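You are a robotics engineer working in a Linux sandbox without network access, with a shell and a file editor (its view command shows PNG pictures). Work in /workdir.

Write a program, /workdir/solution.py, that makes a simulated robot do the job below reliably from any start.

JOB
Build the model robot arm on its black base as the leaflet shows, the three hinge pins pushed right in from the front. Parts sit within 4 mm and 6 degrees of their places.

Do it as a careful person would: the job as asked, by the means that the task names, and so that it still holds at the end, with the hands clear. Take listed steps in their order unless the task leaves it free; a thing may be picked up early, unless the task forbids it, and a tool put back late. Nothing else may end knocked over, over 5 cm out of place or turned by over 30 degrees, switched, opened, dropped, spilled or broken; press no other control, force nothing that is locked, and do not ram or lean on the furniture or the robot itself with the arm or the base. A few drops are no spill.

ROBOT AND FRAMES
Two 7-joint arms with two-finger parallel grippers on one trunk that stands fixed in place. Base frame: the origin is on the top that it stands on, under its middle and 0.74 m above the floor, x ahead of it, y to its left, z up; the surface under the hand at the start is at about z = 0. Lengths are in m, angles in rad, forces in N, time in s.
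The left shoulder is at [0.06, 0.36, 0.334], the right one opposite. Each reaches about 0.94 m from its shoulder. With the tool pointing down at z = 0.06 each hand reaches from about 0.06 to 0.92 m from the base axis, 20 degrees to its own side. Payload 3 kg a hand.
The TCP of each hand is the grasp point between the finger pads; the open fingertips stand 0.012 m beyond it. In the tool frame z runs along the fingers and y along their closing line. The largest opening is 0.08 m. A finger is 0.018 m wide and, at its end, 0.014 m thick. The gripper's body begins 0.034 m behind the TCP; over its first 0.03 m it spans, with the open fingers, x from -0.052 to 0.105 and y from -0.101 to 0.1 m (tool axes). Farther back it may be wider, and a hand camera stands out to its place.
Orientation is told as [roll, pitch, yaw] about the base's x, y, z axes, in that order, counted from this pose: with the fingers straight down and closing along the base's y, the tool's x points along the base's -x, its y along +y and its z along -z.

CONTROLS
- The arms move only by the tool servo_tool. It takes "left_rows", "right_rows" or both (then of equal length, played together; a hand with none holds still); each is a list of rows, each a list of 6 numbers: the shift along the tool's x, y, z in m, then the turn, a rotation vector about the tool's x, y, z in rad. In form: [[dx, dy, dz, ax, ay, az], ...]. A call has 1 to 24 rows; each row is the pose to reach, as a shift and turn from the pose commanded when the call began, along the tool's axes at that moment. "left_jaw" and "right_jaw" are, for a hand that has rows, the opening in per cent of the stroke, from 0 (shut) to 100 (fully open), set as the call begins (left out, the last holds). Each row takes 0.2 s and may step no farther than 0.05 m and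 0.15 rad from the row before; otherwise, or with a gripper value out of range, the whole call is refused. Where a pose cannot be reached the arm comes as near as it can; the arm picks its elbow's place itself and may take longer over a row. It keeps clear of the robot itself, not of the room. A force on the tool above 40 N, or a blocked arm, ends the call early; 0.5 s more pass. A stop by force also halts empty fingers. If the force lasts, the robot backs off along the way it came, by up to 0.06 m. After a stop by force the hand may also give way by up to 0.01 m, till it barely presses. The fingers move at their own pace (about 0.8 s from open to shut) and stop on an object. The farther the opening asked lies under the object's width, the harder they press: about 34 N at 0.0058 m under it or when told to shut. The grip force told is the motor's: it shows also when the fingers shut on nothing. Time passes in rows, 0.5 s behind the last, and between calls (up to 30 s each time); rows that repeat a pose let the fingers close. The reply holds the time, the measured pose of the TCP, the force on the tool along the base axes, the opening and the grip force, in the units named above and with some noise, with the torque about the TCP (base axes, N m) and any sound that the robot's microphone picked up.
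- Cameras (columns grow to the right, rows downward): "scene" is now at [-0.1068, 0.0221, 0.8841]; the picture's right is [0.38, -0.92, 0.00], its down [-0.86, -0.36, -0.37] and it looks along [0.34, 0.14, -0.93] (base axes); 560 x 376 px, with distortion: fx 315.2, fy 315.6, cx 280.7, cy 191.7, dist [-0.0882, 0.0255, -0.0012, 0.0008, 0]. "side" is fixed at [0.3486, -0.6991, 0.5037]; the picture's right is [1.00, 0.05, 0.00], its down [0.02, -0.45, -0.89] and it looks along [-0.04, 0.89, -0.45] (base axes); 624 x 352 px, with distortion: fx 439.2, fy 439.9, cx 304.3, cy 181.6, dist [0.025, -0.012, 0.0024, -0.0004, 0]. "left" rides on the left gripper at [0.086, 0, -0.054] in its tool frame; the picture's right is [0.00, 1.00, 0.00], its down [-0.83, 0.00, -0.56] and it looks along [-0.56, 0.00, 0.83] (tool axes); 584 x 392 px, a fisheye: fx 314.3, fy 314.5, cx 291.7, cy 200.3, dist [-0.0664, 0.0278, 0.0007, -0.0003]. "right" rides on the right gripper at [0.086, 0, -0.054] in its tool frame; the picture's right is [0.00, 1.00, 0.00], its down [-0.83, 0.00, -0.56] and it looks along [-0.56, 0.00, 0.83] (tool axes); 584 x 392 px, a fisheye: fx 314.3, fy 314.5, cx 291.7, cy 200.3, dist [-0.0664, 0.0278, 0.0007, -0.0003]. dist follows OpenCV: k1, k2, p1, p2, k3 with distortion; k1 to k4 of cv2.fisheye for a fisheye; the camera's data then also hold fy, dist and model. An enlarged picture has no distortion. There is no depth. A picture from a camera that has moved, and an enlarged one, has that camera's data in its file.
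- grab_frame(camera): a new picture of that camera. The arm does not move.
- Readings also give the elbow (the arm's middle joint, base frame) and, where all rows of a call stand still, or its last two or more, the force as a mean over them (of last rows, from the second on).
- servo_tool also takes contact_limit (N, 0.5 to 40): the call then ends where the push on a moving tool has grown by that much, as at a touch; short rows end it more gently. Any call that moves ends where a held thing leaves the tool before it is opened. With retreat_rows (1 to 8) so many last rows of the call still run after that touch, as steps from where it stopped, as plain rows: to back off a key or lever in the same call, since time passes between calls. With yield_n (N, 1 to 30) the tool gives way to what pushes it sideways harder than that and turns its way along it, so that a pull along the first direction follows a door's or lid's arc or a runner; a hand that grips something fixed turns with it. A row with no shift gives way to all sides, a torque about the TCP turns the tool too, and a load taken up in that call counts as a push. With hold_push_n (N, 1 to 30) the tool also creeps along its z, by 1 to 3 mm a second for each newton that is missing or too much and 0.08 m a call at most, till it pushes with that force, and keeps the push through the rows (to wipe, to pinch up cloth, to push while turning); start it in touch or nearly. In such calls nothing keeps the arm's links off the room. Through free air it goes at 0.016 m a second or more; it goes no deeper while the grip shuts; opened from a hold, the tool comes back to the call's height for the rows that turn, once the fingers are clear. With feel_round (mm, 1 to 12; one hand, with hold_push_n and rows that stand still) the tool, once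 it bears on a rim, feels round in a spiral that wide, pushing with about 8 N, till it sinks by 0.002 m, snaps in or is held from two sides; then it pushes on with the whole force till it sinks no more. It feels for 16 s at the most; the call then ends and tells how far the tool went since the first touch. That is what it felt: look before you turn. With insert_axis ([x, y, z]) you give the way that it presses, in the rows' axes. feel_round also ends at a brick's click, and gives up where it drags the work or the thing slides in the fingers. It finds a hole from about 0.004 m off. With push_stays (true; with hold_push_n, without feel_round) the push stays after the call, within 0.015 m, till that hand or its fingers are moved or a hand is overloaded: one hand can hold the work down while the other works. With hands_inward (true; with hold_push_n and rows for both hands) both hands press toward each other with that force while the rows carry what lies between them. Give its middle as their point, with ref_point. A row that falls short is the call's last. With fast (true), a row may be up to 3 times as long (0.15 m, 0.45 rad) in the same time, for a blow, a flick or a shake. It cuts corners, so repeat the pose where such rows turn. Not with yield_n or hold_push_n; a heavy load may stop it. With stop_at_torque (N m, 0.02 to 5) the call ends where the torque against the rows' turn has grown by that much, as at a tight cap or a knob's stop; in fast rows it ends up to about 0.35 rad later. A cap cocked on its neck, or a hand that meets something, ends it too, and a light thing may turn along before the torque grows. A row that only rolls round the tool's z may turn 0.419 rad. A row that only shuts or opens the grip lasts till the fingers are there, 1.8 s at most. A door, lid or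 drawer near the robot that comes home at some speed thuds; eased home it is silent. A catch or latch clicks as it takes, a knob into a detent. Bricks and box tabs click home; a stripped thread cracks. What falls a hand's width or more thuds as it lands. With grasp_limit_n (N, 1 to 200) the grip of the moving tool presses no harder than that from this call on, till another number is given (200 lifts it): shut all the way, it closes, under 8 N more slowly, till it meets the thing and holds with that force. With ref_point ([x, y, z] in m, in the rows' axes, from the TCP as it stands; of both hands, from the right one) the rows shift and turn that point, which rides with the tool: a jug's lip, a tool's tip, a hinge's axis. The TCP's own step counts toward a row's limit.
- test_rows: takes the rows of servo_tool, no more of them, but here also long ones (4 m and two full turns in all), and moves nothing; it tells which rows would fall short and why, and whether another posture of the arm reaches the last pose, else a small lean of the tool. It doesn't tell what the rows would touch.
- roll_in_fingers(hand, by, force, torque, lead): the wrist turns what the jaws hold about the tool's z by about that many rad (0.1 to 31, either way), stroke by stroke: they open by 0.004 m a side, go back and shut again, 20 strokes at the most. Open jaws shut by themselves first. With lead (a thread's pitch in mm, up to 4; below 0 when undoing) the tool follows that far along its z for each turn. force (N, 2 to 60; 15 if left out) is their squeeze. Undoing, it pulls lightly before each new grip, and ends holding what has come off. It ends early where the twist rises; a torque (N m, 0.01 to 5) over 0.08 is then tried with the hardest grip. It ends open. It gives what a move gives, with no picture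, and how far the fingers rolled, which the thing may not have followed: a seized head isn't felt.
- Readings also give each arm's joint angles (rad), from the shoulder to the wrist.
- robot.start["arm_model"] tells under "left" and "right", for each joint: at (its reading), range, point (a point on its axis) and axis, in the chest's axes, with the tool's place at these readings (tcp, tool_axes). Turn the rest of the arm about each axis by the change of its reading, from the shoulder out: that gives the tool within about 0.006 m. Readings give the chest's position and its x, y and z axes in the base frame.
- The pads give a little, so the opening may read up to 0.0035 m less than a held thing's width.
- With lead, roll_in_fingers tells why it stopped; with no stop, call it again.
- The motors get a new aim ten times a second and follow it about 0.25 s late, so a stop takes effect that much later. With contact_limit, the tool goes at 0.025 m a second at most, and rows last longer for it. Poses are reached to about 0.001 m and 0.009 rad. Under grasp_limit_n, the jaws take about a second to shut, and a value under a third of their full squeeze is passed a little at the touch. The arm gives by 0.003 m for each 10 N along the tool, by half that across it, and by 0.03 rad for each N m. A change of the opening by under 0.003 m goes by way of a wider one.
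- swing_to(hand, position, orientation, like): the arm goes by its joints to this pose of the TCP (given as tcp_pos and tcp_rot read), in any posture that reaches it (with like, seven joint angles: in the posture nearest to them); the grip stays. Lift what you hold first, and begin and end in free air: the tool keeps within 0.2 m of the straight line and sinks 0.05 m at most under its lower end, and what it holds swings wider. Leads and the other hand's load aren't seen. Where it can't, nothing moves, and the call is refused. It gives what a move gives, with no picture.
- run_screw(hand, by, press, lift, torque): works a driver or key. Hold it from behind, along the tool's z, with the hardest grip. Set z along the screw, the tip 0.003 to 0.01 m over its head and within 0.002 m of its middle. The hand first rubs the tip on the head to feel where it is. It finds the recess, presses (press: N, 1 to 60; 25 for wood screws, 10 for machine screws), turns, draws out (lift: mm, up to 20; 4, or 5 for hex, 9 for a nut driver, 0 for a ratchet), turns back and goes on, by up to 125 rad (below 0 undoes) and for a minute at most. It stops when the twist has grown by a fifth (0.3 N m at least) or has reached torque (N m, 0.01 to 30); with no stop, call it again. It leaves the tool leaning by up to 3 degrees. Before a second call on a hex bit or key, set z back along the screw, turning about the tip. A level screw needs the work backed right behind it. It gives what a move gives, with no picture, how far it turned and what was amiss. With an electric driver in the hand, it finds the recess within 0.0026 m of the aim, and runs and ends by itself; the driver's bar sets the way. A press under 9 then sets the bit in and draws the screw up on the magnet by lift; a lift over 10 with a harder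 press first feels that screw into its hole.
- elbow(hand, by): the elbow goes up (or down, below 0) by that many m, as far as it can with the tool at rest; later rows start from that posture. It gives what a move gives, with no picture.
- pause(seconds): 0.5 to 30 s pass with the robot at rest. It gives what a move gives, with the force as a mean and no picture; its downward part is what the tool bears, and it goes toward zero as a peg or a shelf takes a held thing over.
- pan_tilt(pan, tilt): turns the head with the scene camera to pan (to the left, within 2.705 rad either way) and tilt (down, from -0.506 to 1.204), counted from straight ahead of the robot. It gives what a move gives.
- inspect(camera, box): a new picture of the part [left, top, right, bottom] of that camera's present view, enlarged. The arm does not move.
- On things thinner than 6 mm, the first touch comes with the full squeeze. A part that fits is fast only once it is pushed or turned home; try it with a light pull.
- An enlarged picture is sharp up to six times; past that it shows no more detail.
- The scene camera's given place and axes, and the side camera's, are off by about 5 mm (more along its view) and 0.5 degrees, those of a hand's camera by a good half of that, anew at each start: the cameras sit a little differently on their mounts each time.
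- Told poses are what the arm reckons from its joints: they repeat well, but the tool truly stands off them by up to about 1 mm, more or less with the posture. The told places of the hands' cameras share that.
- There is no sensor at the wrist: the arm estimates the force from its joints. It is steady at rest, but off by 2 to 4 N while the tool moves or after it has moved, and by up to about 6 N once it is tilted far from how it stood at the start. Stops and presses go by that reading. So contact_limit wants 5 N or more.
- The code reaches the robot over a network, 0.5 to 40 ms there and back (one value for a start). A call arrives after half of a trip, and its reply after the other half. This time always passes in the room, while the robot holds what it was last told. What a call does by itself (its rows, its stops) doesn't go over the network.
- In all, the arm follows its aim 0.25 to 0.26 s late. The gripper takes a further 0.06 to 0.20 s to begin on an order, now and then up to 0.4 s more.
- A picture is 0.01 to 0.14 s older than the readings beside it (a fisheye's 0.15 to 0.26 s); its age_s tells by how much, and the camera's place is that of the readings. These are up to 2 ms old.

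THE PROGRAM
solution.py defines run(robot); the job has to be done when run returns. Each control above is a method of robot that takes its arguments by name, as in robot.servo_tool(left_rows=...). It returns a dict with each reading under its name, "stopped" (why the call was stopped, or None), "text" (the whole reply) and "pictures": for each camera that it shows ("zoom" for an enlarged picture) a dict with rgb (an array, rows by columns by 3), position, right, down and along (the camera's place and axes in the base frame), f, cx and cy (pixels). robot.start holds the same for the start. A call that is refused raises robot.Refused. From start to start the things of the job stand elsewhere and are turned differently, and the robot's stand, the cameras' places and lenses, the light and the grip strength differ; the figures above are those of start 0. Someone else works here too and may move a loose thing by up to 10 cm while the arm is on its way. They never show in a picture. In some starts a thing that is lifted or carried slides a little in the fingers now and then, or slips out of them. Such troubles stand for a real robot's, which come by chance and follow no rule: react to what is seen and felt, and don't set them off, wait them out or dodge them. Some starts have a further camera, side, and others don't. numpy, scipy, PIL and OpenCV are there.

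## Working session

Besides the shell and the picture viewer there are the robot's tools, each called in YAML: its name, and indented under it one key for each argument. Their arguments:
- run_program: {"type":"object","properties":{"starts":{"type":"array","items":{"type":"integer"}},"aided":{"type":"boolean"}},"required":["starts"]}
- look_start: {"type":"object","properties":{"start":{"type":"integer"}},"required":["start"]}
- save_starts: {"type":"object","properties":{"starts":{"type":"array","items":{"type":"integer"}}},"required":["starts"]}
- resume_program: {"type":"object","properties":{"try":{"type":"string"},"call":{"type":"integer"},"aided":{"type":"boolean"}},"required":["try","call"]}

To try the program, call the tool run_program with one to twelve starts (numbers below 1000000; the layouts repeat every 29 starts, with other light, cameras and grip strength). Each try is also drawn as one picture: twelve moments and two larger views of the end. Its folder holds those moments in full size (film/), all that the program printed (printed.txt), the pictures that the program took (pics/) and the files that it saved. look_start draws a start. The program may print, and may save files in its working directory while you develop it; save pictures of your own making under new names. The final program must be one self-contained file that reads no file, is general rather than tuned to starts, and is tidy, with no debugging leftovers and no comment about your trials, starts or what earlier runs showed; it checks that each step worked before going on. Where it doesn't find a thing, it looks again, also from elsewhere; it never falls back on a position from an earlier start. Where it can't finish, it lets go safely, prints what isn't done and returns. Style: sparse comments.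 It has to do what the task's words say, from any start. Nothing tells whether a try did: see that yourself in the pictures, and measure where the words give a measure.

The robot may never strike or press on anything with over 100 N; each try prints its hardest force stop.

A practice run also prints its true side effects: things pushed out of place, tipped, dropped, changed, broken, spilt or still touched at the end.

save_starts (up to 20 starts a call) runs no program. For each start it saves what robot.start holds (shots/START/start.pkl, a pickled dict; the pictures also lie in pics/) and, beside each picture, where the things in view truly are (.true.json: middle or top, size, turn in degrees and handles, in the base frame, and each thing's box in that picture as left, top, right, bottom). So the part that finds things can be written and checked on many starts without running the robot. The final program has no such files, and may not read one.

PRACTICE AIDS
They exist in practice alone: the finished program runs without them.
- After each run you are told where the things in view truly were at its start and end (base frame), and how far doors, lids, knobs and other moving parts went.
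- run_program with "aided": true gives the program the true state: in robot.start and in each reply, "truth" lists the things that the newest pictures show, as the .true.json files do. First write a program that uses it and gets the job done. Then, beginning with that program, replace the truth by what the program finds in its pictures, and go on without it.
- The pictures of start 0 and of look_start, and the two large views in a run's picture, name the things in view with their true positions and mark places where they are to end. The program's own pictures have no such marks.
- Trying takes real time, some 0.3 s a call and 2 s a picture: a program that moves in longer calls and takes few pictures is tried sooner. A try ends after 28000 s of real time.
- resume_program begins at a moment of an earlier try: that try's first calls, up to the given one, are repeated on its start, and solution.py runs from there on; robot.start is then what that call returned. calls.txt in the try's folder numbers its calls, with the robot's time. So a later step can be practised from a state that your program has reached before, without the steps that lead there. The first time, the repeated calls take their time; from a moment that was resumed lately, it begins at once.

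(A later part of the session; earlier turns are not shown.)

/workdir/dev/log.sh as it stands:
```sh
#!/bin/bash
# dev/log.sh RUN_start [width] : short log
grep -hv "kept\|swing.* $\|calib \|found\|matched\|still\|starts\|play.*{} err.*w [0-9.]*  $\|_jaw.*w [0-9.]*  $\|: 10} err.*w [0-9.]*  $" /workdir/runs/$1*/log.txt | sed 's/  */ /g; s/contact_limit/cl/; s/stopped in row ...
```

View /workdir/runs/027_start0/film.png

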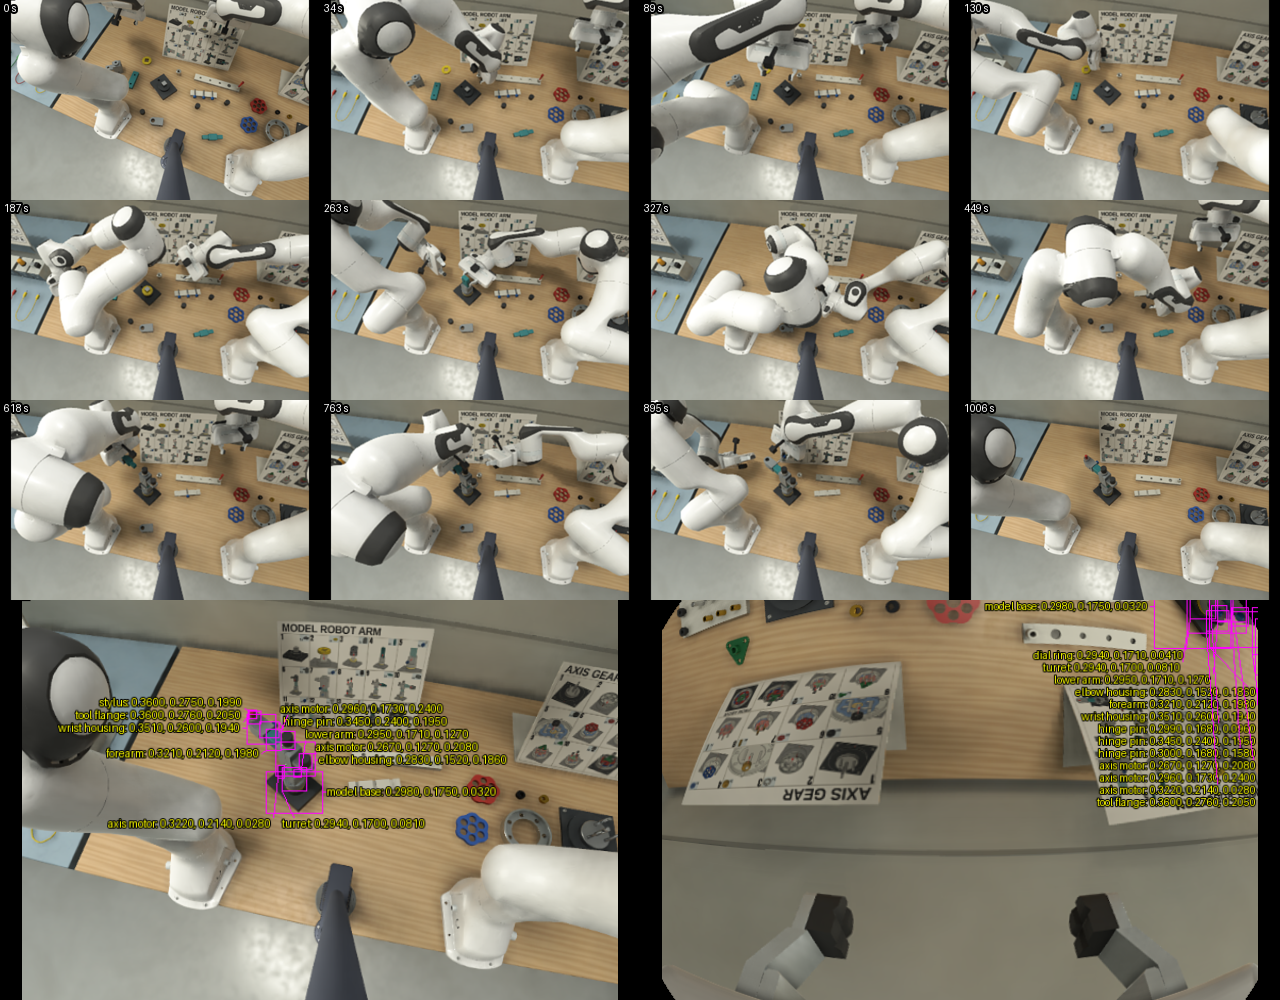

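```bash
cd /workdir && dev/log.sh 027_start0 190 | sed -n '/STEP forearm/,/STEP wrist pin/p'
```

```text
 64/15.5 STEP forearm forearm left fit [ 0.1 -0.3 -0.9] [-0.1 -0.2 -0.9] skew 0.000
 65/15.7 spot 1.000 158 [ 1.0 1.4 -0.0 1.2 0.1 -15.7]
 65/15.8 spot 1.000 155 [-0.0 0.1 0.1 0.5 -0.1 -0.1]
 66/16.3 align [(0.94, 163)] held [ 0.1 0.2 -0.3 -4.1 -20.5 2.1 ] host [] wrong [ 0.5 -0.3 -0.3]
 66/16.4 align [(0.92, 163), (0.92, 103)] held [-0.0 -0.0 -0.0 0.5 15.1 -1.3] host [-1.6 -0.1 -0.3 -6.4 4.3 6.3] wrong [ 0.1 -0.1 0.5]
 66/16.4 vantage 1.814 doubt 1.292
 66/16.6 align [(0.77, 332), (0.86, 402)] held [ 2.1 -0.2 -1.0 30.5 12.7 10.1] host [-1.5 0.9 -0.9 11.0 0.5 1.2] wrong [ 1. 2.5 -1.7]
 66/16.6 doubt 0.580
 66/16.7 play left 7 {'cl': 5} err [ 0.8 -0.1 0.6 -2.8 2.3 1.6] F [2.1 3.5 1.4] w 0.032 
 66/16.7 align [(0.81, 131), (0.85, 298)] held [-0.8 -0.1 0.2 18.0 17.0 12.8 ] host [-0.7 -1.9 0.2 5.4 5.2 -0.3] wrong [ 0.9 1.4 -1.5]
 66/16.7 short 18.697 push -3.568 wrong [ 0.9 1.4 -1.5]
 66/16.8 play left 9 {'cl': 5} err [ 7.0 10.8 1.8 -4.2 -0.0 2.6 ] F [ 3.9 2.5 -0.6] w 0.032 TOUCH 5
 66/16.9 align [(0.79, 118), (0.83, 287)] held [-0.2 -0.1 0.3 9.6 8.8 6.8] host [-0.4 -1.4 0.1 10.8 -0.3 1.4] wrong [ 1.4 0.9 -1. ]
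 67/16.9 short 13.123 push -3.490 wrong [ 1.4 0.9 -1. ]
 67/16.9 play left 6 {'cl': 5} err [ 6.3 9.8 0.2 -4.1 -3.0 3.5] F [3.2 3.6 3.3] w 0.032 TOUCH 4
 67/17.0 align [(0.85, 112), (0.82, 290)] held [-0.0 -0.1 0.2 6.3 -2.2 -0.0] host [-0.3 -0.9 -0.0 -0.5 -9.4 0.9] wrong [ 0.9 0.9 -0.9]
 67/17.0 short 10.688 push -4.479 wrong [ 0.9 0.9 -0.9]
 67/17.1 play left 5 {'cl': 5} err [ 5.1 7.5 1.0 4.7 -1.7 -7.3] F [3. 4. 2.5] w 0.032 TOUCH 3
 67/17.2 align [(0.88, 78), (0.84, 292)] held [ 1.1 -0. 0.6 6.5 -16.9 1.7] host [ 0.8 -0.4 -0.0 3.1 -0.2 -1.0] wrong [ 2.3 2. -0.6]
 67/17.2 short 6.854 push -5.870 wrong [ 2.3 2. -0.6]
 67/17.2 play left 4 {'cl': 5} err [ 3.6 6.4 0.1 0.4 0.8 -0.3] F [3.4 4.3 2.7] w 0.032 TOUCH 3
 67/17.3 align [(0.88, 77), (0.82, 296)] held [ 0.4 -0.0 0.3 1.7 -2.4 0.5] host [-0.3 -0.3 -0.0 -2.9 -2.1 1.0] wrong [ 2.3 1.9 -0.3]
 67/17.3 short 5.554 push -4.844 wrong [ 2.3 1.9 -0.3]
 67/17.5 align [(0.91, 161), (0.42, 89)] held [ -2.7 0.5 -0.9 -61.1 -30.2 -27.6] host [ -0.3 0.9 -2.3 31.1 -64.3 -7.4] wrong [-2.3 -4.7 -2. ]
 68/17.5 vantage 1.721 doubt 1.461
 69/17.6 align [(0.71, 341), (0.43, 365)] held [ 0.7 0.1 -2.4 -2.4 -17.4 -10.6] host [ -0.4 0.4 1. 14.2 -38.9 -29.8] wrong [-1.5 -2.5 -1.2]
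 70/17.6 vantage 1.585 doubt 0.716
 71/17.7 align [(0.68, 510), (0.48, 645)] held [ 1.3 0.1 -2.7 0.6 -10.4 -10.6] host [ -0.4 1.8 1.3 8.8 -12.1 -46.2 ] wrong [-1.3 -0.5 -1.4]
 71/17.7 doubt 0.617
 71/17.7 MISHAP the forearm or its seat does not look as it should
 71/17.8 direct forearm 1.438
 71/17.8 STEP forearm forearm left fit [-0.2 -0.2 -0.9] [-0.2 -0.2 -0.9] skew 0.000
 72/17.9 align [(0.64, 83)] held [ -3.4 -0.0 7.2 0.0 249.3 -5.1] host [] wrong [38.8 65.6 -9.5]
 72/18.0 align [(0.74, 165), (0.38, 94)] held [ 0.9 -0.1 -2.7 1.7 -31.5 -6.0] host [ -0.9 1.0 -2.5 38.9 -44.1 -2.8] wrong [-2.3 -1.9 -4.9]
 73/18.0 vantage 1.678 doubt 1.463
 74/18.1 align [(0.67, 337), (0.47, 361)] held [ 1.5 -0.0 -2.7 -4.4 -11.4 -14.0] host [ -0.4 0.7 1.6 5.2 -26.5 -40.8] wrong [-1.5 -1.7 -1.1]
 74/18.1 vantage 1.701 doubt 0.674
 76/18.2 align [(0.7, 519), (0.62, 631)] held [ 1.6 0.1 -2.7 -7.3 -1.3 -12.7] host [ -0.3 0.9 2.1 -10.7 2.8 -29.8] wrong [-1.2 -1.5 -0.8]
 76/18.2 doubt 0.639
 76/18.4 play left 7 {'cl': 5} err [ 4.9 6.1 1.0 -3.4 3.0 4.6] F [-0.5 3.6 0.1] w 0.032 TOUCH 6
 76/18.4 align [(0.9, 152), (0.84, 272)] held [-2.5 -0.1 -0.1 -4.9 3.2 2.7] host [ -1.1 -1.5 -0.9 18.9 -10.1 20.2] wrong [-0.3 0.5 -0.2]
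 76/18.4 short 27.438 push -4.698 wrong [-0.3 0.5 -0.2]
 76/18.5 play left 7 {'cl': 5} err [ 7.0 10.9 1.1 -5.6 2.3 0.3] F [3.2 4.4 2.5] w 0.032 TOUCH 4
 76/18.6 align [(0.87, 150), (0.82, 257)] held [-1.4 -0.0 0.2 -2.2 -1.6 0.3] host [-0.3 -1.3 -0.6 17.0 -4.1 1.2] wrong [-0.8 0.2 -0.9]
 76/18.6 short 26.897 push -5.536 wrong [-0.8 0.2 -0.9]
 76/18.7 play left 7 {'cl': 5} err [ 8.7 13.4 0.6 -2.3 -7.5 -2.5] F [2.6 6.1 2.9] w 0.032 TOUCH 3
 76/18.8 align [(0.88, 150), (0.8, 264)] held [-0.5 -0.0 0.2 -2.7 2.2 -3.7] host [ 0.2 -0.7 -0.6 5.2 -3.5 0.2] wrong [-0.2 -0.3 -0.7]
 76/18.8 short 27.022 push -6.005 wrong [-0.2 -0.3 -0.7]
 76/19.0 align [(0.62, 162), (0.41, 27)] held [ -3.5 0.7 3.7 -38.7 -80.0 0.2] host [ -0.7 0.0 -1. -11.7 0.5 5.3 ] wrong [-4.6 -8.9 3. ]
 77/19.0 vantage 1.948 doubt 2.359
 77/19.1 align [(0.83, 316), (0.59, 336)] held [ 1.3 -0. 1.0 -6.4 4.1 -0.7] host [ 1.1 4.0 -0.4 -26.6 4.9 -8.9] wrong [-1.5 -0.9 -0.9]
 78/19.1 vantage 1.783 doubt 0.650
 78/19.4 align [(0.78, 494), (0.56, 603)] held [ 1.4 -0.0 0.9 -4.4 7.0 -1.0] host [ 1.1 3.7 -0.2 -39.6 9.6 -7.7] wrong [-1.5 -1.1 -0.7]
 78/19.4 doubt 0.607
 78/19.5 align [(0.89, 162), (0.83, 77)] held [ -0.9 0.2 0.4 -31.9 -25.6 -10.8 ] host [ 0.4 2.7 -0.1 10.1 36.2 17.0] wrong [-1. 0.3 -0.3]
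 78/19.5 vantage 1.620 doubt 1.283
 78/19.6 align [(0.78, 355), (0.92, 332)] held [ 0. 0.1 0.1 -19.5 -6.5 -6.5] host [ 1.1 2.3 0.0 -15.1 3.1 9.7 ] wrong [-0. 0.6 -0.9]
 79/19.6 vantage 1.452 doubt 0.557
 79/19.7 align [(0.8, 543), (0.93, 599)] held [ -0.4 0.2 0.2 -34.6 -0.8 -11.6] host [ 1.3 2.4 0.1 -16.1 7.0 10.0] wrong [-0. 0.4 -0.5]
 79/19.7 doubt 0.441
 79/19.8 play left 7 {'cl': 5} err [ 4.9 8.5 -0.2 10.1 1.5 -4.1] F [1.6 2.1 1.6] w 0.032 TOUCH 4
 79/19.9 align [(0.74, 183), (0.93, 248)] held [ -1.8 0. 0.1 -10.2 7.7 -5.8] host [-0.2 -2.2 0.2 10.9 -4.5 -0.1] wrong [-0.4 -0.6 0.3]
 79/19.9 short 29.442 push -2.992 wrong [-0.4 -0.6 0.3]
 79/19.9 play left 7 {'cl': 5} err [ 8.3 12.5 1.0 -1.7 1.0 -0. ] F [2.6 3.9 2.1] w 0.032 TOUCH 3
 79/20.0 align [(0.75, 185), (0.92, 250)] held [-0.5 0.0 -0.0 -6.5 -0.4 -0.1 ] host [-0.0 -1.4 -0.1 11.7 -5.5 -1.3] wrong [-0.1 -1.8 1.1]
 79/20.0 short 29.605 push -3.900 wrong [-0.1 -1.8 1.1]
 79/20.2 align [(0.86, 161), (0.55, 56)] held [ 0.1 0.2 1.7 0.3 -11.6 0.8] host [ -0.5 2.0 0.0 -27.5 -5.4 0.7] wrong [-1.1 -3.8 2.2]
 80/20.2 vantage 1.651 doubt 1.533
 80/20.3 align [(0.84, 349), (0.88, 327)] held [ 2.2 0.2 -0.2 2.2 -9.3 1.4] host [ 0.2 3.8 -0.0 -23.7 10.3 6.0] wrong [ 0.4 -0.8 -0.4]
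 80/20.3 doubt 0.556
 80/20.3 align [(0.92, 162), (0.84, 80)] held [-0.6 0.1 0.4 0.1 -6.1 -1.8] host [-0.4 1.4 0.4 25.1 30.4 -1.7] wrong [-0.4 -0.5 0.4]
 80/20.3 vantage 1.591 doubt 1.293
 81/20.4 align [(0.85, 369), (0.93, 329)] held [-0.3 0.1 0.2 2.2 1.5 -1.4] host [ 0.2 0.7 0.0 -2.8 -9.2 -9.6] wrong [ 0.5 -1. -0.3]
 81/20.4 doubt 0.526
 81/20.5 play left 7 {'cl': 5} err [ 4.7 8.1 -0.2 2.6 0.8 4.6] F [-0.6 2.1 1.4] w 0.032 TOUCH 5
 81/20.6 align [(0.76, 196), (0.93, 240)] held [-1.5 -0.0 -0.0 -7.4 0.4 3.5] host [-0.4 -2.0 0.0 14.2 -0.3 9.4] wrong [-0.2 -1.2 -0.4]
 81/20.6 short 28.526 push -1.313 wrong [-0.2 -1.2 -0.4]
 81/20.7 play left 7 {'cl': 5} err [ 7.8 12.5 1.1 -1.6 1.0 -2. ] F [0.8 2. 0.8] w 0.032 TOUCH 3
 81/20.7 align [(0.72, 199), (0.91, 238)] held [-0.5 -0.0 -0.0 -0.3 -2.9 4.0] host [-0.6 -1.4 -0.0 6.7 -6.8 -1.9] wrong [ 1.1 -1.4 0.6]
 81/20.7 short 28.683 push -2.548 wrong [ 1.1 -1.4 0.6]
 81/20.8 play left 7 {'cl': 5} err [ 8.7 13.1 0.7 -2.8 2.9 -0.3] F [1.4 3.3 3. ] w 0.032 TOUCH 3
 81/20.9 align [(0.76, 200), (0.88, 238)] held [-0.1 -0.0 0.1 -0.6 3.3 0.6] host [-0.2 -0.8 -0.0 5.6 -1.5 -0.4] wrong [ 0.8 -1.5 1.3]
 81/20.9 short 28.951 push -4.132 wrong [ 0.8 -1.5 1.3]
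 81/21.0 align [(0.89, 153), (0.89, 60)] held [ 0.7 -0.0 2.0 1.6 37.5 -9.5] host [ 0.8 5.2 -0.7 27.0 34.2 3.6] wrong [-0.7 0.5 1. ]
 81/21.0 vantage 1.556 doubt 1.426
 81/21.2 align [(0.85, 342), (0.91, 325)] held [ 2.4 -0.0 0.2 5.1 -2.7 -7.6] host [ 1.1 3.2 0.1 -19.6 29.0 15.8 ] wrong [ 0.3 -0.6 -0. ]
 81/21.2 doubt 0.522
 82/21.3 align [(0.91, 163), (0.82, 80)] held [ -0.4 -0.0 0.0 -0.7 -20.5 -1.4 ] host [ -0.5 1.2 0.3 7.6 9.1 -16.2] wrong [-0.3 -0.1 0.6]
 82/21.3 vantage 1.586 doubt 1.267
 82/21.4 align [(0.79, 364), (0.91, 326)] held [ 0.6 -0.1 -0.4 9.8 -4.1 1.6] host [ -0.3 0.5 -0.2 3.5 -9.6 -14.7] wrong [ 0.2 0. -0.9]
 82/21.4 doubt 0.603
 82/21.5 play left 7 {'cl': 5} err [ 3.7 6.1 0.0 -1.7 -7.3 1.6] F [5.5 2.5 0.9] w 0.032 TOUCH 6
 82/21.6 align [(0.75, 184), (0.9, 238)] held [-2.5 -0.0 -0.0 -7.9 14.6 -3.0] host [ -1.2 -3.0 0.2 14.2 -15.2 -3.8] wrong [ 0.3 -1. 0.9]
 82/21.6 short 28.967 push -3.074 wrong [ 0.3 -1. 0.9]
 82/21.7 play left 7 {'cl': 5} err [ 8.6 13.4 0.8 -1.5 3.2 -1.6] F [2.2 4.7 3. ] w 0.032 TOUCH 3
 82/21.8 align [(0.74, 185), (0.89, 240)] held [-0.3 0. 0.2 -5.7 -1.0 -1.1] host [ 0.2 -1.1 -0.1 5.1 0.6 -0.8] wrong [ 0.6 -1.2 0.6]
 82/21.8 short 29.054 push -5.043 wrong [ 0.6 -1.2 0.6]
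 82/21.9 play left 7 {'cl': 5} err [ 8.6 13.6 0.9 0.7 5.1 2.4] F [0.8 3.4 5.1] w 0.032 TOUCH 3
 82/22.0 align [(0.73, 194), (0.89, 243)] held [-0.0 0.0 0.0 -1.2 -0.0 -0.1] host [ 0.0 -0.8 -0.1 4.5 -3.9 1.2] wrong [ 0.2 -1.2 1.2]
 82/22.0 short 28.781 push -3.754 wrong [ 0.2 -1.2 1.2]
 82/22.2 align [(0.8, 160), (0.35, 31)] held [ 0.3 0.0 1.8 0.3 -13.3 1.8] host [-0.8 0.5 -0.4 -8.4 -1.5 3.3] wrong [-3.3 -5.4 0.6]
 83/22.2 vantage 1.747 doubt 1.638
 83/22.3 align [(0.74, 379), (0.42, 291)] held [ 1. -0. 0.4 4.6 -3. 2.5] host [ -2.0 -0.8 -0.6 -28.2 0.6 -11.0] wrong [-4.3 -6.6 -1.1]
 84/22.3 vantage 1.662 doubt 0.665
 84/22.6 align [(0.75, 496), (0.55, 583)] held [ 1.5 -0.0 0.2 -0.5 -12.9 -0.1] host [ 0.1 2.8 -0.0 -26.0 20.5 -4.6] wrong [-1.9 -2.5 -0.8]
 84/22.6 doubt 0.536
 84/22.7 align [(0.93, 163), (0.92, 77)] held [ 0.3 0.1 0.1 4.1 -25.1 2.5] host [ 0.5 3.7 -0.4 43.2 20.6 2.2] wrong [-0.4 1.3 -0.9]
 84/22.7 vantage 1.710 doubt 1.295
 84/22.8 align [(0.84, 373), (0.95, 341)] held [ 0.4 0.1 -0.0 6.4 15.0 1.3] host [ 1.1 2.4 0.9 -12.8 5.4 3.6] wrong [ 0.3 0. -0.1]
 84/22.8 doubt 0.513
 84/22.9 play left 7 {'cl': 5} err [ 4.8 7.7 -1.0 6.9 -2.9 -3.7] F [1.4 3.7 0.1] w 0.032 TOUCH 5
 85/23.0 align [(0.77, 190), (0.92, 249)] held [-1.3 0.0 -0.3 -1.8 -5.1 0.6] host [ -0.1 -2.0 -0.2 14.3 -10.8 1.5] wrong [-0.2 -1.3 -0.3]
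 85/23.0 short 28.186 push -3.577 wrong [-0.2 -1.3 -0.3]
 85/23.1 play left 7 {'cl': 5} err [ 7.6 11.3 0.9 -3.3 2.1 -0. ] F [3.1 2.4 2.1] w 0.032 TOUCH 4
 85/23.1 align [(0.77, 196), (0.9, 248)] held [-0.9 0.0 -0.3 -1.3 -2.1 3.6 ] host [ -0.5 -2.2 -0.2 20.4 -11.8 0.0] wrong [ 1.2 -1.4 0.9]
 85/23.1 short 28.365 push -4.164 wrong [ 1.2 -1.4 0.9]
 85/23.2 play left 7 {'cl': 5} err [ 7.8 13.2 -0.1 0.6 -2.6 0.6] F [ 0.8 2. -0.8] w 0.032 TOUCH 3
 85/23.2 align [(0.72, 177), (0.94, 258)] held [ 2.5 -0.0 1.0 4.4 -4.1 5.4] host [ 1.9 3.0 0.0 -28.8 14.8 3.1] wrong [ 0.9 -0.9 -0.2]
 85/23.2 short 19.892 push -0.543 wrong [ 0.9 -0.9 -0.2]
 85/23.4 play left 9 {'cl': 5} err [ 0.4 0. -0.5 0. 0. 2. ] F [0.1 1.4 0.7] w 0.032 
 85/23.5 align [(0.76, 82), (0.92, 260)] held [-0.3 -0.1 -0.0 28.5 38.0 9.1] host [-0.6 -0.1 0.3 0.2 2.4 -3.7] wrong [ 0.8 -0.1 -0.3]
 85/23.5 short -0.430 push -2.115 wrong [ 0.8 -0.1 -0.3]
 85/23.6 check forearm 0.754 180 rel [ -0.6 -0.6 -0.2 -69.2 3.4 2.0] wrong [-0.5 0.5 -0.9]
 85/23.6 direct wrist housing 0.017
 85/23.6 STEP wrist housing wrist housing right fit [-0.0 0.0 -1. ] [ 0.0 -0.0 -1. ] skew 0.000
 86/23.8 spot 0.998 274 [ 1.3 -1.1 0.0 -4.5 -2.7 -1.7 ]
 86/23.9 spot 0.996 274 [-0.0 -0.2 0.0 -3.0 -0.2 2.3]
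 88/24.6 align [(0.96, 208)] held [ 0.0 -0.1 -0.6 -1.1 -12.3 2.0] host [] wrong [-0.5 0.1 -0.6]
 88/24.7 align [(0.96, 192), (0.0, 0)] held [ 0.2 -0. -0.3 0.7 -1.3 0.3] host [0. 0. 0. 0. 0. 0.] wrong [-1. -2.5 1.6]
 89/24.7 vantage 4.175 doubt 3.029
 93/24.9 halved 3 left [-0.408, -0.3, 0.007, 1.799, 0.002, 1.642, -0.003] [0.839, -1.085, 0.061, 2.147, -0.298, 1.187, -1.691]
 93/25.0 halved 2 left [0.22, -0.695, 0.031, 1.976, -0.15, 1.41, -0.848] [0.839, -1.085, 0.061, 2.147, -0.298, 1.187, -1.691]
 93/25.4 align [(0.9, 369), (0.81, 119)] held [ 0.4 -0.0 -0.1 -0.2 4.7 -2.2] host [ 0.6 1.0 -0.3 -6.1 40.3 -9.9] wrong [-0.4 -1.6 1.4]
 94/25.4 vantage 3.163 doubt 1.344
 95/25.7 align [(0.86, 602), (0.75, 311)] held [ 0.3 -0.0 0.1 -1.1 7.7 1.1] host [ 0.8 2.6 -0.9 27.2 46.0 -2.3] wrong [-0.1 0. 0.1]
 95/25.7 doubt 0.690
 95/25.9 play right 7 {'cl': 5} err [-0.1 0.0 -0.0 0.2 -0.0 1.1] F [ 0.5 2.4 -3.3] w 0.040 
 95/25.9 align [(0.87, 210), (0.81, 162)] held [ 0.8 0.0 0.4 2.2 14.6 2.9] host [ 0.3 0.7 -0.6 -12.7 7.8 -26.4] wrong [-0.5 0.2 -0.6]
 95/25.9 short 17.442 push -2.492 wrong [-0.5 0.2 -0.6]
 95/26.1 play right 8 {'cl': 5} err [-0.2 -0.2 0.2 0.2 -0.0 1.1] F [ 0.6 2.9 -0.7] w 0.040 
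 95/26.2 align [(0.9, 165), (0.94, 87)] held [ 0.4 -0.0 0.3 2.7 -1.5 3.7] host [ 0.9 -0.2 -0.8 -25.5 -55.8 22.2] wrong [ 1.4 0.8 -0.6]
 95/26.2 short -1.571 push -2.739 wrong [ 1.4 0.8 -0.6]
 95/26.3 check wrist housing 0.968 351 rel [-1.2 0.7 0.3 75.7 3.6 3.9] wrong [ 1.1 0.5 -0.7]
 96/26.3 direct wrist pin 1.428
 96/26.3 STEP wrist pin hinge pin left fit [ 0.2 0.0 -0.9] [-0.2 0.1 -0.9] skew 0.000
```

```bash
cd /workdir && for s in 1 2 4 8; do echo == $s; grep -h "MISHAP\|STEP\|check\|no route\|refused\|gone" runs/027_start$s/log.txt | sed 's/  */ /g; s/\([0-9]\.[0-9]\)[0-9]\([] ]\)/\1\2/g; s/ fit \[.*//' | cut -c1-130; done
```

```text
== 1
 21/2.8 STEP dial ring dial ring right
 24/3.7 check dial ring 0.966 307 rel [-0.3 -0.0 0.2 9.2 5.9 1.3] wrong [-0.3 -0.4 -0.2]
 24/3.7 STEP turret turret right
 27/5.0 check turret 0.964 180 rel [-0.0 -0.1 0.5 -0.9 -0.6 -2.9] wrong [-0. 0.6 -0.5]
 27/5.0 STEP lower arm lower arm left
 29/6.5 check lower arm 0.967 171 rel [-0.2 -0.4 -0.0 -2.5 4.4 2.3] wrong [-0.2 -0.5 -0.3]
 30/6.5 STEP shoulder pin hinge pin left
 33/7.9 check shoulder pin 0.964 90 rel [-0.1 0.2 -0.2 6.2 -0. -2.7] wrong [-0.6 0.2 -0.8]
 33/7.9 STEP elbow housing elbow housing left
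 37/9.5 check elbow housing 0.939 412 rel [-0.2 0.0 0.2 4.2 -6.4 -8.3] wrong [ 0.2 0.1 -0.2]
 38/9.5 STEP elbow pin hinge pin left
 42/10.7 check elbow pin 0.941 72 rel [ 0.4 -0.1 -0.8 -3.2 -0. -5.1] wrong [-0.9 0.3 -0.4]
 42/10.7 STEP base motor axis motor left
 46/11.7 check base motor 0.946 432 rel [ 0.0 0.2 0.1 -2.3 -2.6 0. ] wrong [-0. -0. -0.2]
 46/11.7 STEP shelf motor axis motor right
 46/12.0 MISHAP the right hand did not get through: stopped in row 8 (right hand): the held thing left the tool; the commanded pos
 47/12.4 STEP shelf motor axis motor right
 49/13.4 check shelf motor 0.809 349 rel [ 0.1 -0.1 -0.2 6.0 -0.8 0. ] wrong [ 0.2 -0.3 -0.1]
 49/13.4 STEP top motor axis motor right
 51/14.3 check top motor 0.925 386 rel [ 0.3 0.0 -0.3 -8.2 2.3 0. ] wrong [-0.1 -0.5 -0.2]
 52/14.3 STEP forearm forearm right
 53/15.7 check forearm 0.870 204 rel [ 0.7 0.3 -0.3 4.8 19.6 0.0] wrong [-1.3 -0.3 -1. ]
 54/15.7 STEP wrist housing wrist housing left
 62/20.8 MISHAP the wrist housing or its seat does not look as it should
 62/21.0 STEP wrist housing wrist housing left
 63/21.1 MISHAP the wrist housing or its seat does not look as it should
 63/21.2 STEP wrist housing wrist housing left aside [-0.1 -0.0 -0.9] [-0.1 -0.0 -0.9] skew 0.000
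 63/21.7 STEP wrist housing wrist housing left
 63/21.8 MISHAP the wrist housing is not where it should be
 65/22.2 STEP wrist housing wrist housing left
 93/39.5 check wrist housing 0.961 356 rel [ 0.5 -0.0 0.6 41.7 15.9 0.0] wrong [-1.2 0.2 -0.7]
 93/39.5 STEP wrist pin hinge pin left
 96/40.9 check wrist pin 0.951 86 rel [ 0.9 -0.2 0.6 21.3 -0. -29.3 ] wrong [ 0.4 -0.3 -1. ]
 96/41.0 STEP tool flange tool flange right
100/42.1 check tool flange 0.915 355 rel [-0.6 0.7 0.8 22.8 -3.8 0. ] wrong [-0.1 0. -0. ]
100/42.1 STEP stylus stylus right
102/42.9 check stylus 0.971 79 rel [ -0.3 -0.7 -0.9 -13.3 4.6 0. ] wrong [ 0.4 -0.1 -0.1]
== 2
 27/2.9 STEP dial ring dial ring left
 30/3.8 check dial ring 0.942 299 rel [ 0.1 0.0 0.3 5.2 -1.8 -6.0] wrong [-0.1 -0. -0.3]
 30/3.8 STEP turret turret right
 31/4.3 STEP turret turret right
 32/4.8 check turret 0.934 233 rel [-0.1 -0.5 0.6 -2.3 -3.2 1.4] wrong [ 0.2 0.3 -0.7]
 32/4.8 STEP lower arm lower arm right
 35/6.3 check lower arm 0.929 219 rel [-0.4 0.5 -0.0 6.7 -0.3 11.5] wrong [-0.2 -0.5 -0.3]
 36/6.3 STEP shoulder pin hinge pin left
 39/7.8 check shoulder pin 0.970 83 rel [-0.4 -0.0 -0.7 8.5 0. 3.1] wrong [-1. 0. -0.4]
 40/7.8 STEP elbow housing elbow housing left
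 42/9.1 check elbow housing 0.932 351 rel [ 0.3 -0.1 -0.0 6.0 1.4 10.3 ] wrong [-0.8 0.5 -0.1]
 43/9.2 STEP elbow pin hinge pin left
 46/10.2 check elbow pin 0.876 116 rel [-0.1 -0.2 -0.1 8.8 0. 5.0] wrong [ 0.2 0.1 -0.6]
 46/10.2 STEP base motor axis motor right
 52/11.4 check base motor 0.891 438 rel [-0.0 0.4 0.2 0.5 4.1 0. ] wrong [-0.4 -0.1 -0.2]
 52/11.4 STEP shelf motor axis motor left
 55/11.4 no route right [1.915, 0.665, -0.642, 1.977, -0.398, 0.641, 1.866] [1.4, -0.6, 0.0, 1.5, 0.0, 1.64, 0.0] [0.67, 0.585, 0.
 60/12.5 check shelf motor 0.895 408 rel [ 0.6 0.4 -0.1 6.1 4.7 0. ] wrong [-0.5 0.7 0.1]
 61/12.5 STEP top motor axis motor right
 63/13.5 check top motor 0.942 398 rel [0.2 0.4 0.4 3.2 6.8 0. ] wrong [ 1. -0.1 -0.3]
 63/13.5 STEP forearm forearm right
 66/15.3 check forearm 0.639 210 rel [ 0.6 -0.7 -0.3 29.8 -19.5 12.6 ] wrong [ 0.2 1. -1.2]
 66/15.3 STEP wrist housing wrist housing left
 71/17.6 check wrist housing 0.938 237 rel [ -0.2 0.6 -0.3 89.9 -2.0 -31.4] wrong [0.3 0.1 0.2]
 71/17.6 STEP wrist pin hinge pin left
 74/19.4 check wrist pin 0.980 91 rel [ 0.6 -3.2 1.4 40.0 -0. -18.9] wrong [-0.2 -0.5 -0.8]
 74/19.4 STEP tool flange tool flange left
 76/20.7 check tool flange 0.889 353 rel [-0.0 -0.3 0.7 -4.2 5.9 0. ] wrong [-0.5 -0.2 -0.2]
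 76/20.7 STEP stylus stylus left
 78/22.1 check stylus 0.833 89 rel [ 0.5 0.7 -0.9 10.1 -7.7 0. ] wrong [ 0.5 0.3 -0. ]
== 4
 25/3.2 gone tool flange
 26/3.6 gone wrist housing
 34/3.9 STEP dial ring dial ring right
 36/4.8 check dial ring 0.971 352 rel [ -0.1 -0.0 -0. 4.9 -4.4 -37.4] wrong [ 0.7 -0.1 -0. ]
 36/4.8 STEP turret turret left
 37/6.2 check turret 0.926 172 rel [ -0.1 0.2 0.3 1.0 -10.3 3.3] wrong [ 0.5 -0.2 -0.3]
 37/6.2 STEP lower arm lower arm left
 39/7.2 check lower arm 0.947 179 rel [ -0.5 0.7 -0.0 5.5 7.0 -18.5] wrong [ 0.5 0.7 -0.3]
 40/7.2 STEP shoulder pin hinge pin left
 44/8.5 check shoulder pin 0.935 52 rel [-0.2 -0.2 -0.3 14.0 0. 11.5] wrong [ 0.8 -0.2 -0.5]
 45/8.5 STEP elbow housing elbow housing left
 50/9.7 check elbow housing 0.948 426 rel [-0.2 -0.8 0.0 -6.6 11.4 -3.2] wrong [-0.6 0.4 -0.1]
 50/9.7 STEP elbow pin hinge pin left
 52/10.7 check elbow pin 0.893 112 rel [ 0.7 -0.5 -1.0 -17. -0. -30.4] wrong [ 0.2 -0.3 -0.4]
 53/10.7 STEP base motor axis motor right
 55/11.6 check base motor 0.913 442 rel [-0.3 0.0 0.3 -0.6 1.9 0. ] wrong [ 0.6 0.4 -0.6]
 55/11.6 STEP shelf motor axis motor left
 58/11.7 no route right [0.649, 1.22, 1.115, 1.299, -1.147, 1.861, -3.238] [0.6, -0.6, 0.0, 1.5, 0.0, 1.64, 0.0] [0.794, 0.3, -0.6
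 62/11.8 no route right [0.649, 1.22, 1.115, 1.299, -1.147, 1.861, -3.238] [0.6, -0.3, 0.0, 1.8, 0.0, 1.64, 0.0] [0.794, 0.3, -0.6
 66/11.8 no route right [0.649, 1.22, 1.115, 1.299, -1.147, 1.861, -3.238] [0.8, -0.6, 0.0, 1.5, 0.0, 1.64, 0.0] [0.794, 0.3, -0.6
 67/11.9 no route left [0.794, 0.3, -0.654, 2.197, 0.747, 1.649, 0.9] [1.6, 0.413, -0.888, 2.401, 0.63, 0.561, 0.331] [0.649, 1.22
 71/11.9 no route right [0.649, 1.22, 1.115, 1.299, -1.147, 1.861, -3.238] [0.6, -0.6, 0.0, 1.5, 0.0, 1.64, 0.0] [0.794, 0.3, -0.6
 75/12.0 no route right [0.649, 1.22, 1.115, 1.299, -1.147, 1.861, -3.238] [0.6, -0.3, 0.0, 1.8, 0.0, 1.64, 0.0] [0.794, 0.3, -0.6
 79/12.1 no route right [0.649, 1.22, 1.115, 1.299, -1.147, 1.861, -3.238] [0.8, -0.6, 0.0, 1.5, 0.0, 1.64, 0.0] [0.794, 0.3, -0.6
 80/12.1 no route left [0.794, 0.3, -0.654, 2.197, 0.747, 1.649, 0.9] [1.6, 0.413, -0.888, 2.401, 0.63, 0.561, 0.331] [0.649, 1.22
 80/12.1 MISHAP no way for the left arm
 80/12.5 refused it found no way there; nothing moved left [0.099, -0.291, -0.075, 1.803, 0.012, 1.66, 0.024] [0.0, -0.3, 0.0, 1.8
 80/12.5 refused it found no way there; nothing moved left [0.094, -0.3, -0.077, 1.798, -0.014, 1.644, 0.016] [0.0, -0.3, 0.0, 1.8
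 81/12.8 STEP shelf motor axis motor right
 83/13.6 check shelf motor 0.931 406 rel [ 0.0 -0.0 -0.0 -0.9 -2.3 0. ] wrong [ 0.1 0.6 -0.1]
 83/13.6 STEP top motor axis motor right
 85/14.6 check top motor 0.930 330 rel [ 0.1 -0.0 -0.3 -0.8 5.4 0. ] wrong [1.1 0.5 0.6]
 85/14.6 STEP forearm forearm right
100/20.4 MISHAP the forearm or its seat does not look as it should
100/20.7 STEP forearm forearm right
102/21.3 MISHAP the forearm or its seat does not look as it should
102/21.5 STEP forearm forearm right
103/22.2 MISHAP the forearm or its seat does not look as it should
104/22.5 STEP forearm forearm right aside [-0.3 -0.1 -0.9] [-0.3 -0.1 -0.9] skew 0.000
105/23.1 STEP forearm forearm right
105/23.3 MISHAP the forearm is not where it should be
109/23.4 no route left [0.248, -0.243, 2.149, 2.815, -0.49, 1.703, 0.967] [0.0, -0.3, 0.0, 1.8, 0.0, 1.64, 0.0] [0.262, 0.963, -1.
112/23.4 no route left [0.248, -0.243, 2.149, 2.815, -0.49, 1.703, 0.967] [0.0, -0.3, 0.0, 1.8, 0.0, 1.64, 0.0] [0.262, 0.963, -1.
== 8
 19/2.7 STEP dial ring dial ring left
 21/3.5 check dial ring 0.963 187 rel [ 0.2 -0.2 0.5 -3.5 1.6 -21.7] wrong [ 0.2 0.2 -0.5]
 21/3.5 STEP turret turret left
 22/4.3 check turret 0.988 153 rel [ 0.2 -0.4 -1.1 -8.7 -13.9 -1.9] wrong [-0. -0.1 1.2]
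 23/4.3 STEP lower arm lower arm right
 23/4.4 no route left [0.855, 0.0, -0.654, 2.101, 0.0, 1.641, 0.003] [0.2, 0.0, 0.0, 2.1, 0.0, 1.64, 0.0] [0.307, 0.122, 0.473, 2.
 23/4.5 no route left [0.737, -0.002, -0.738, 2.101, 0.002, 1.641, -0.002] [-0.0, 0.0, 0.0, 2.1, 0.0, 1.64, 0.0] [0.307, 0.122, 0.
 24/5.7 check lower arm 0.934 179 rel [ 0.2 0.2 -0.4 -0.7 6.1 0.7] wrong [-0.4 -0. 0.2]
 25/5.7 STEP shoulder pin hinge pin left
 27/6.9 check shoulder pin 0.976 69 rel [ 0.1 0.2 -0.1 -1.5 0. 5.6] wrong [-0.3 0.2 -1.2]
 28/6.9 STEP elbow housing elbow housing right
 30/8.4 check elbow housing 0.947 279 rel [ 1.1 0.0 -0.9 -2.4 -21.1 3.6] wrong [-1. 0.7 0.9]
 31/8.4 STEP elbow pin hinge pin left
 33/9.6 check elbow pin 0.913 66 rel [-0.6 -1.6 -0.2 1.1 -0. -2.0] wrong [-0.7 0.3 -0.8]
 34/9.6 STEP base motor axis motor left
 36/10.6 check base motor 0.905 440 rel [ 0.1 -0.0 0.2 4.5 -1.4 0. ] wrong [ 0.3 -0.4 -0.2]
 36/10.6 STEP shelf motor axis motor right
 37/10.8 MISHAP the axis motor is not where it should be
 43/12.8 STEP shelf motor axis motor right
 45/13.8 check shelf motor 0.915 322 rel [ 0.0 -0.4 -0.4 -7.7 -8.6 0. ] wrong [-0. -0.2 0.3]
 45/13.8 STEP top motor axis motor left
 48/15.1 check top motor 0.924 263 rel [ 0.2 0.0 -0.4 -7.7 -1.9 0. ] wrong [-0. 0.3 0.8]
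 50/15.2 STEP forearm forearm left aside [-0.4 -0.1 -0.8] [ 0.5 0. -0.8] skew 0.000
 53/16.4 STEP forearm forearm left
 56/18.1 check forearm 0.845 204 rel [ 0.2 -0.0 -0.5 -10.8 14.6 -3.7 ] wrong [-0.1 0.3 -0.9]
 56/18.1 STEP wrist housing wrist housing left
 58/19.9 check wrist housing 0.854 119 rel [ 2. -0.6 -0.1 -34.9 23.3 -6.1] wrong [-0.2 3.1 -1.1]
 58/19.9 STEP wrist pin hinge pin left
 61/21.6 check wrist pin 0.947 85 rel [ 0.4 -0.6 -2.8 15.1 0. 17.9] wrong [0. 0.1 1.5]
 61/21.6 STEP tool flange tool flange left
 64/23.0 check tool flange 0.925 384 rel [ -0.7 -0.4 0.5 -12.1 6.1 0. ] wrong [-0.1 -0.3 -0.1]
 65/23.0 STEP stylus stylus left
 67/24.2 check stylus 0.914 83 rel [-0.8 -0.0 -0.9 0.0 12.8 0. ] wrong [-0. -0.3 -0.1]
```

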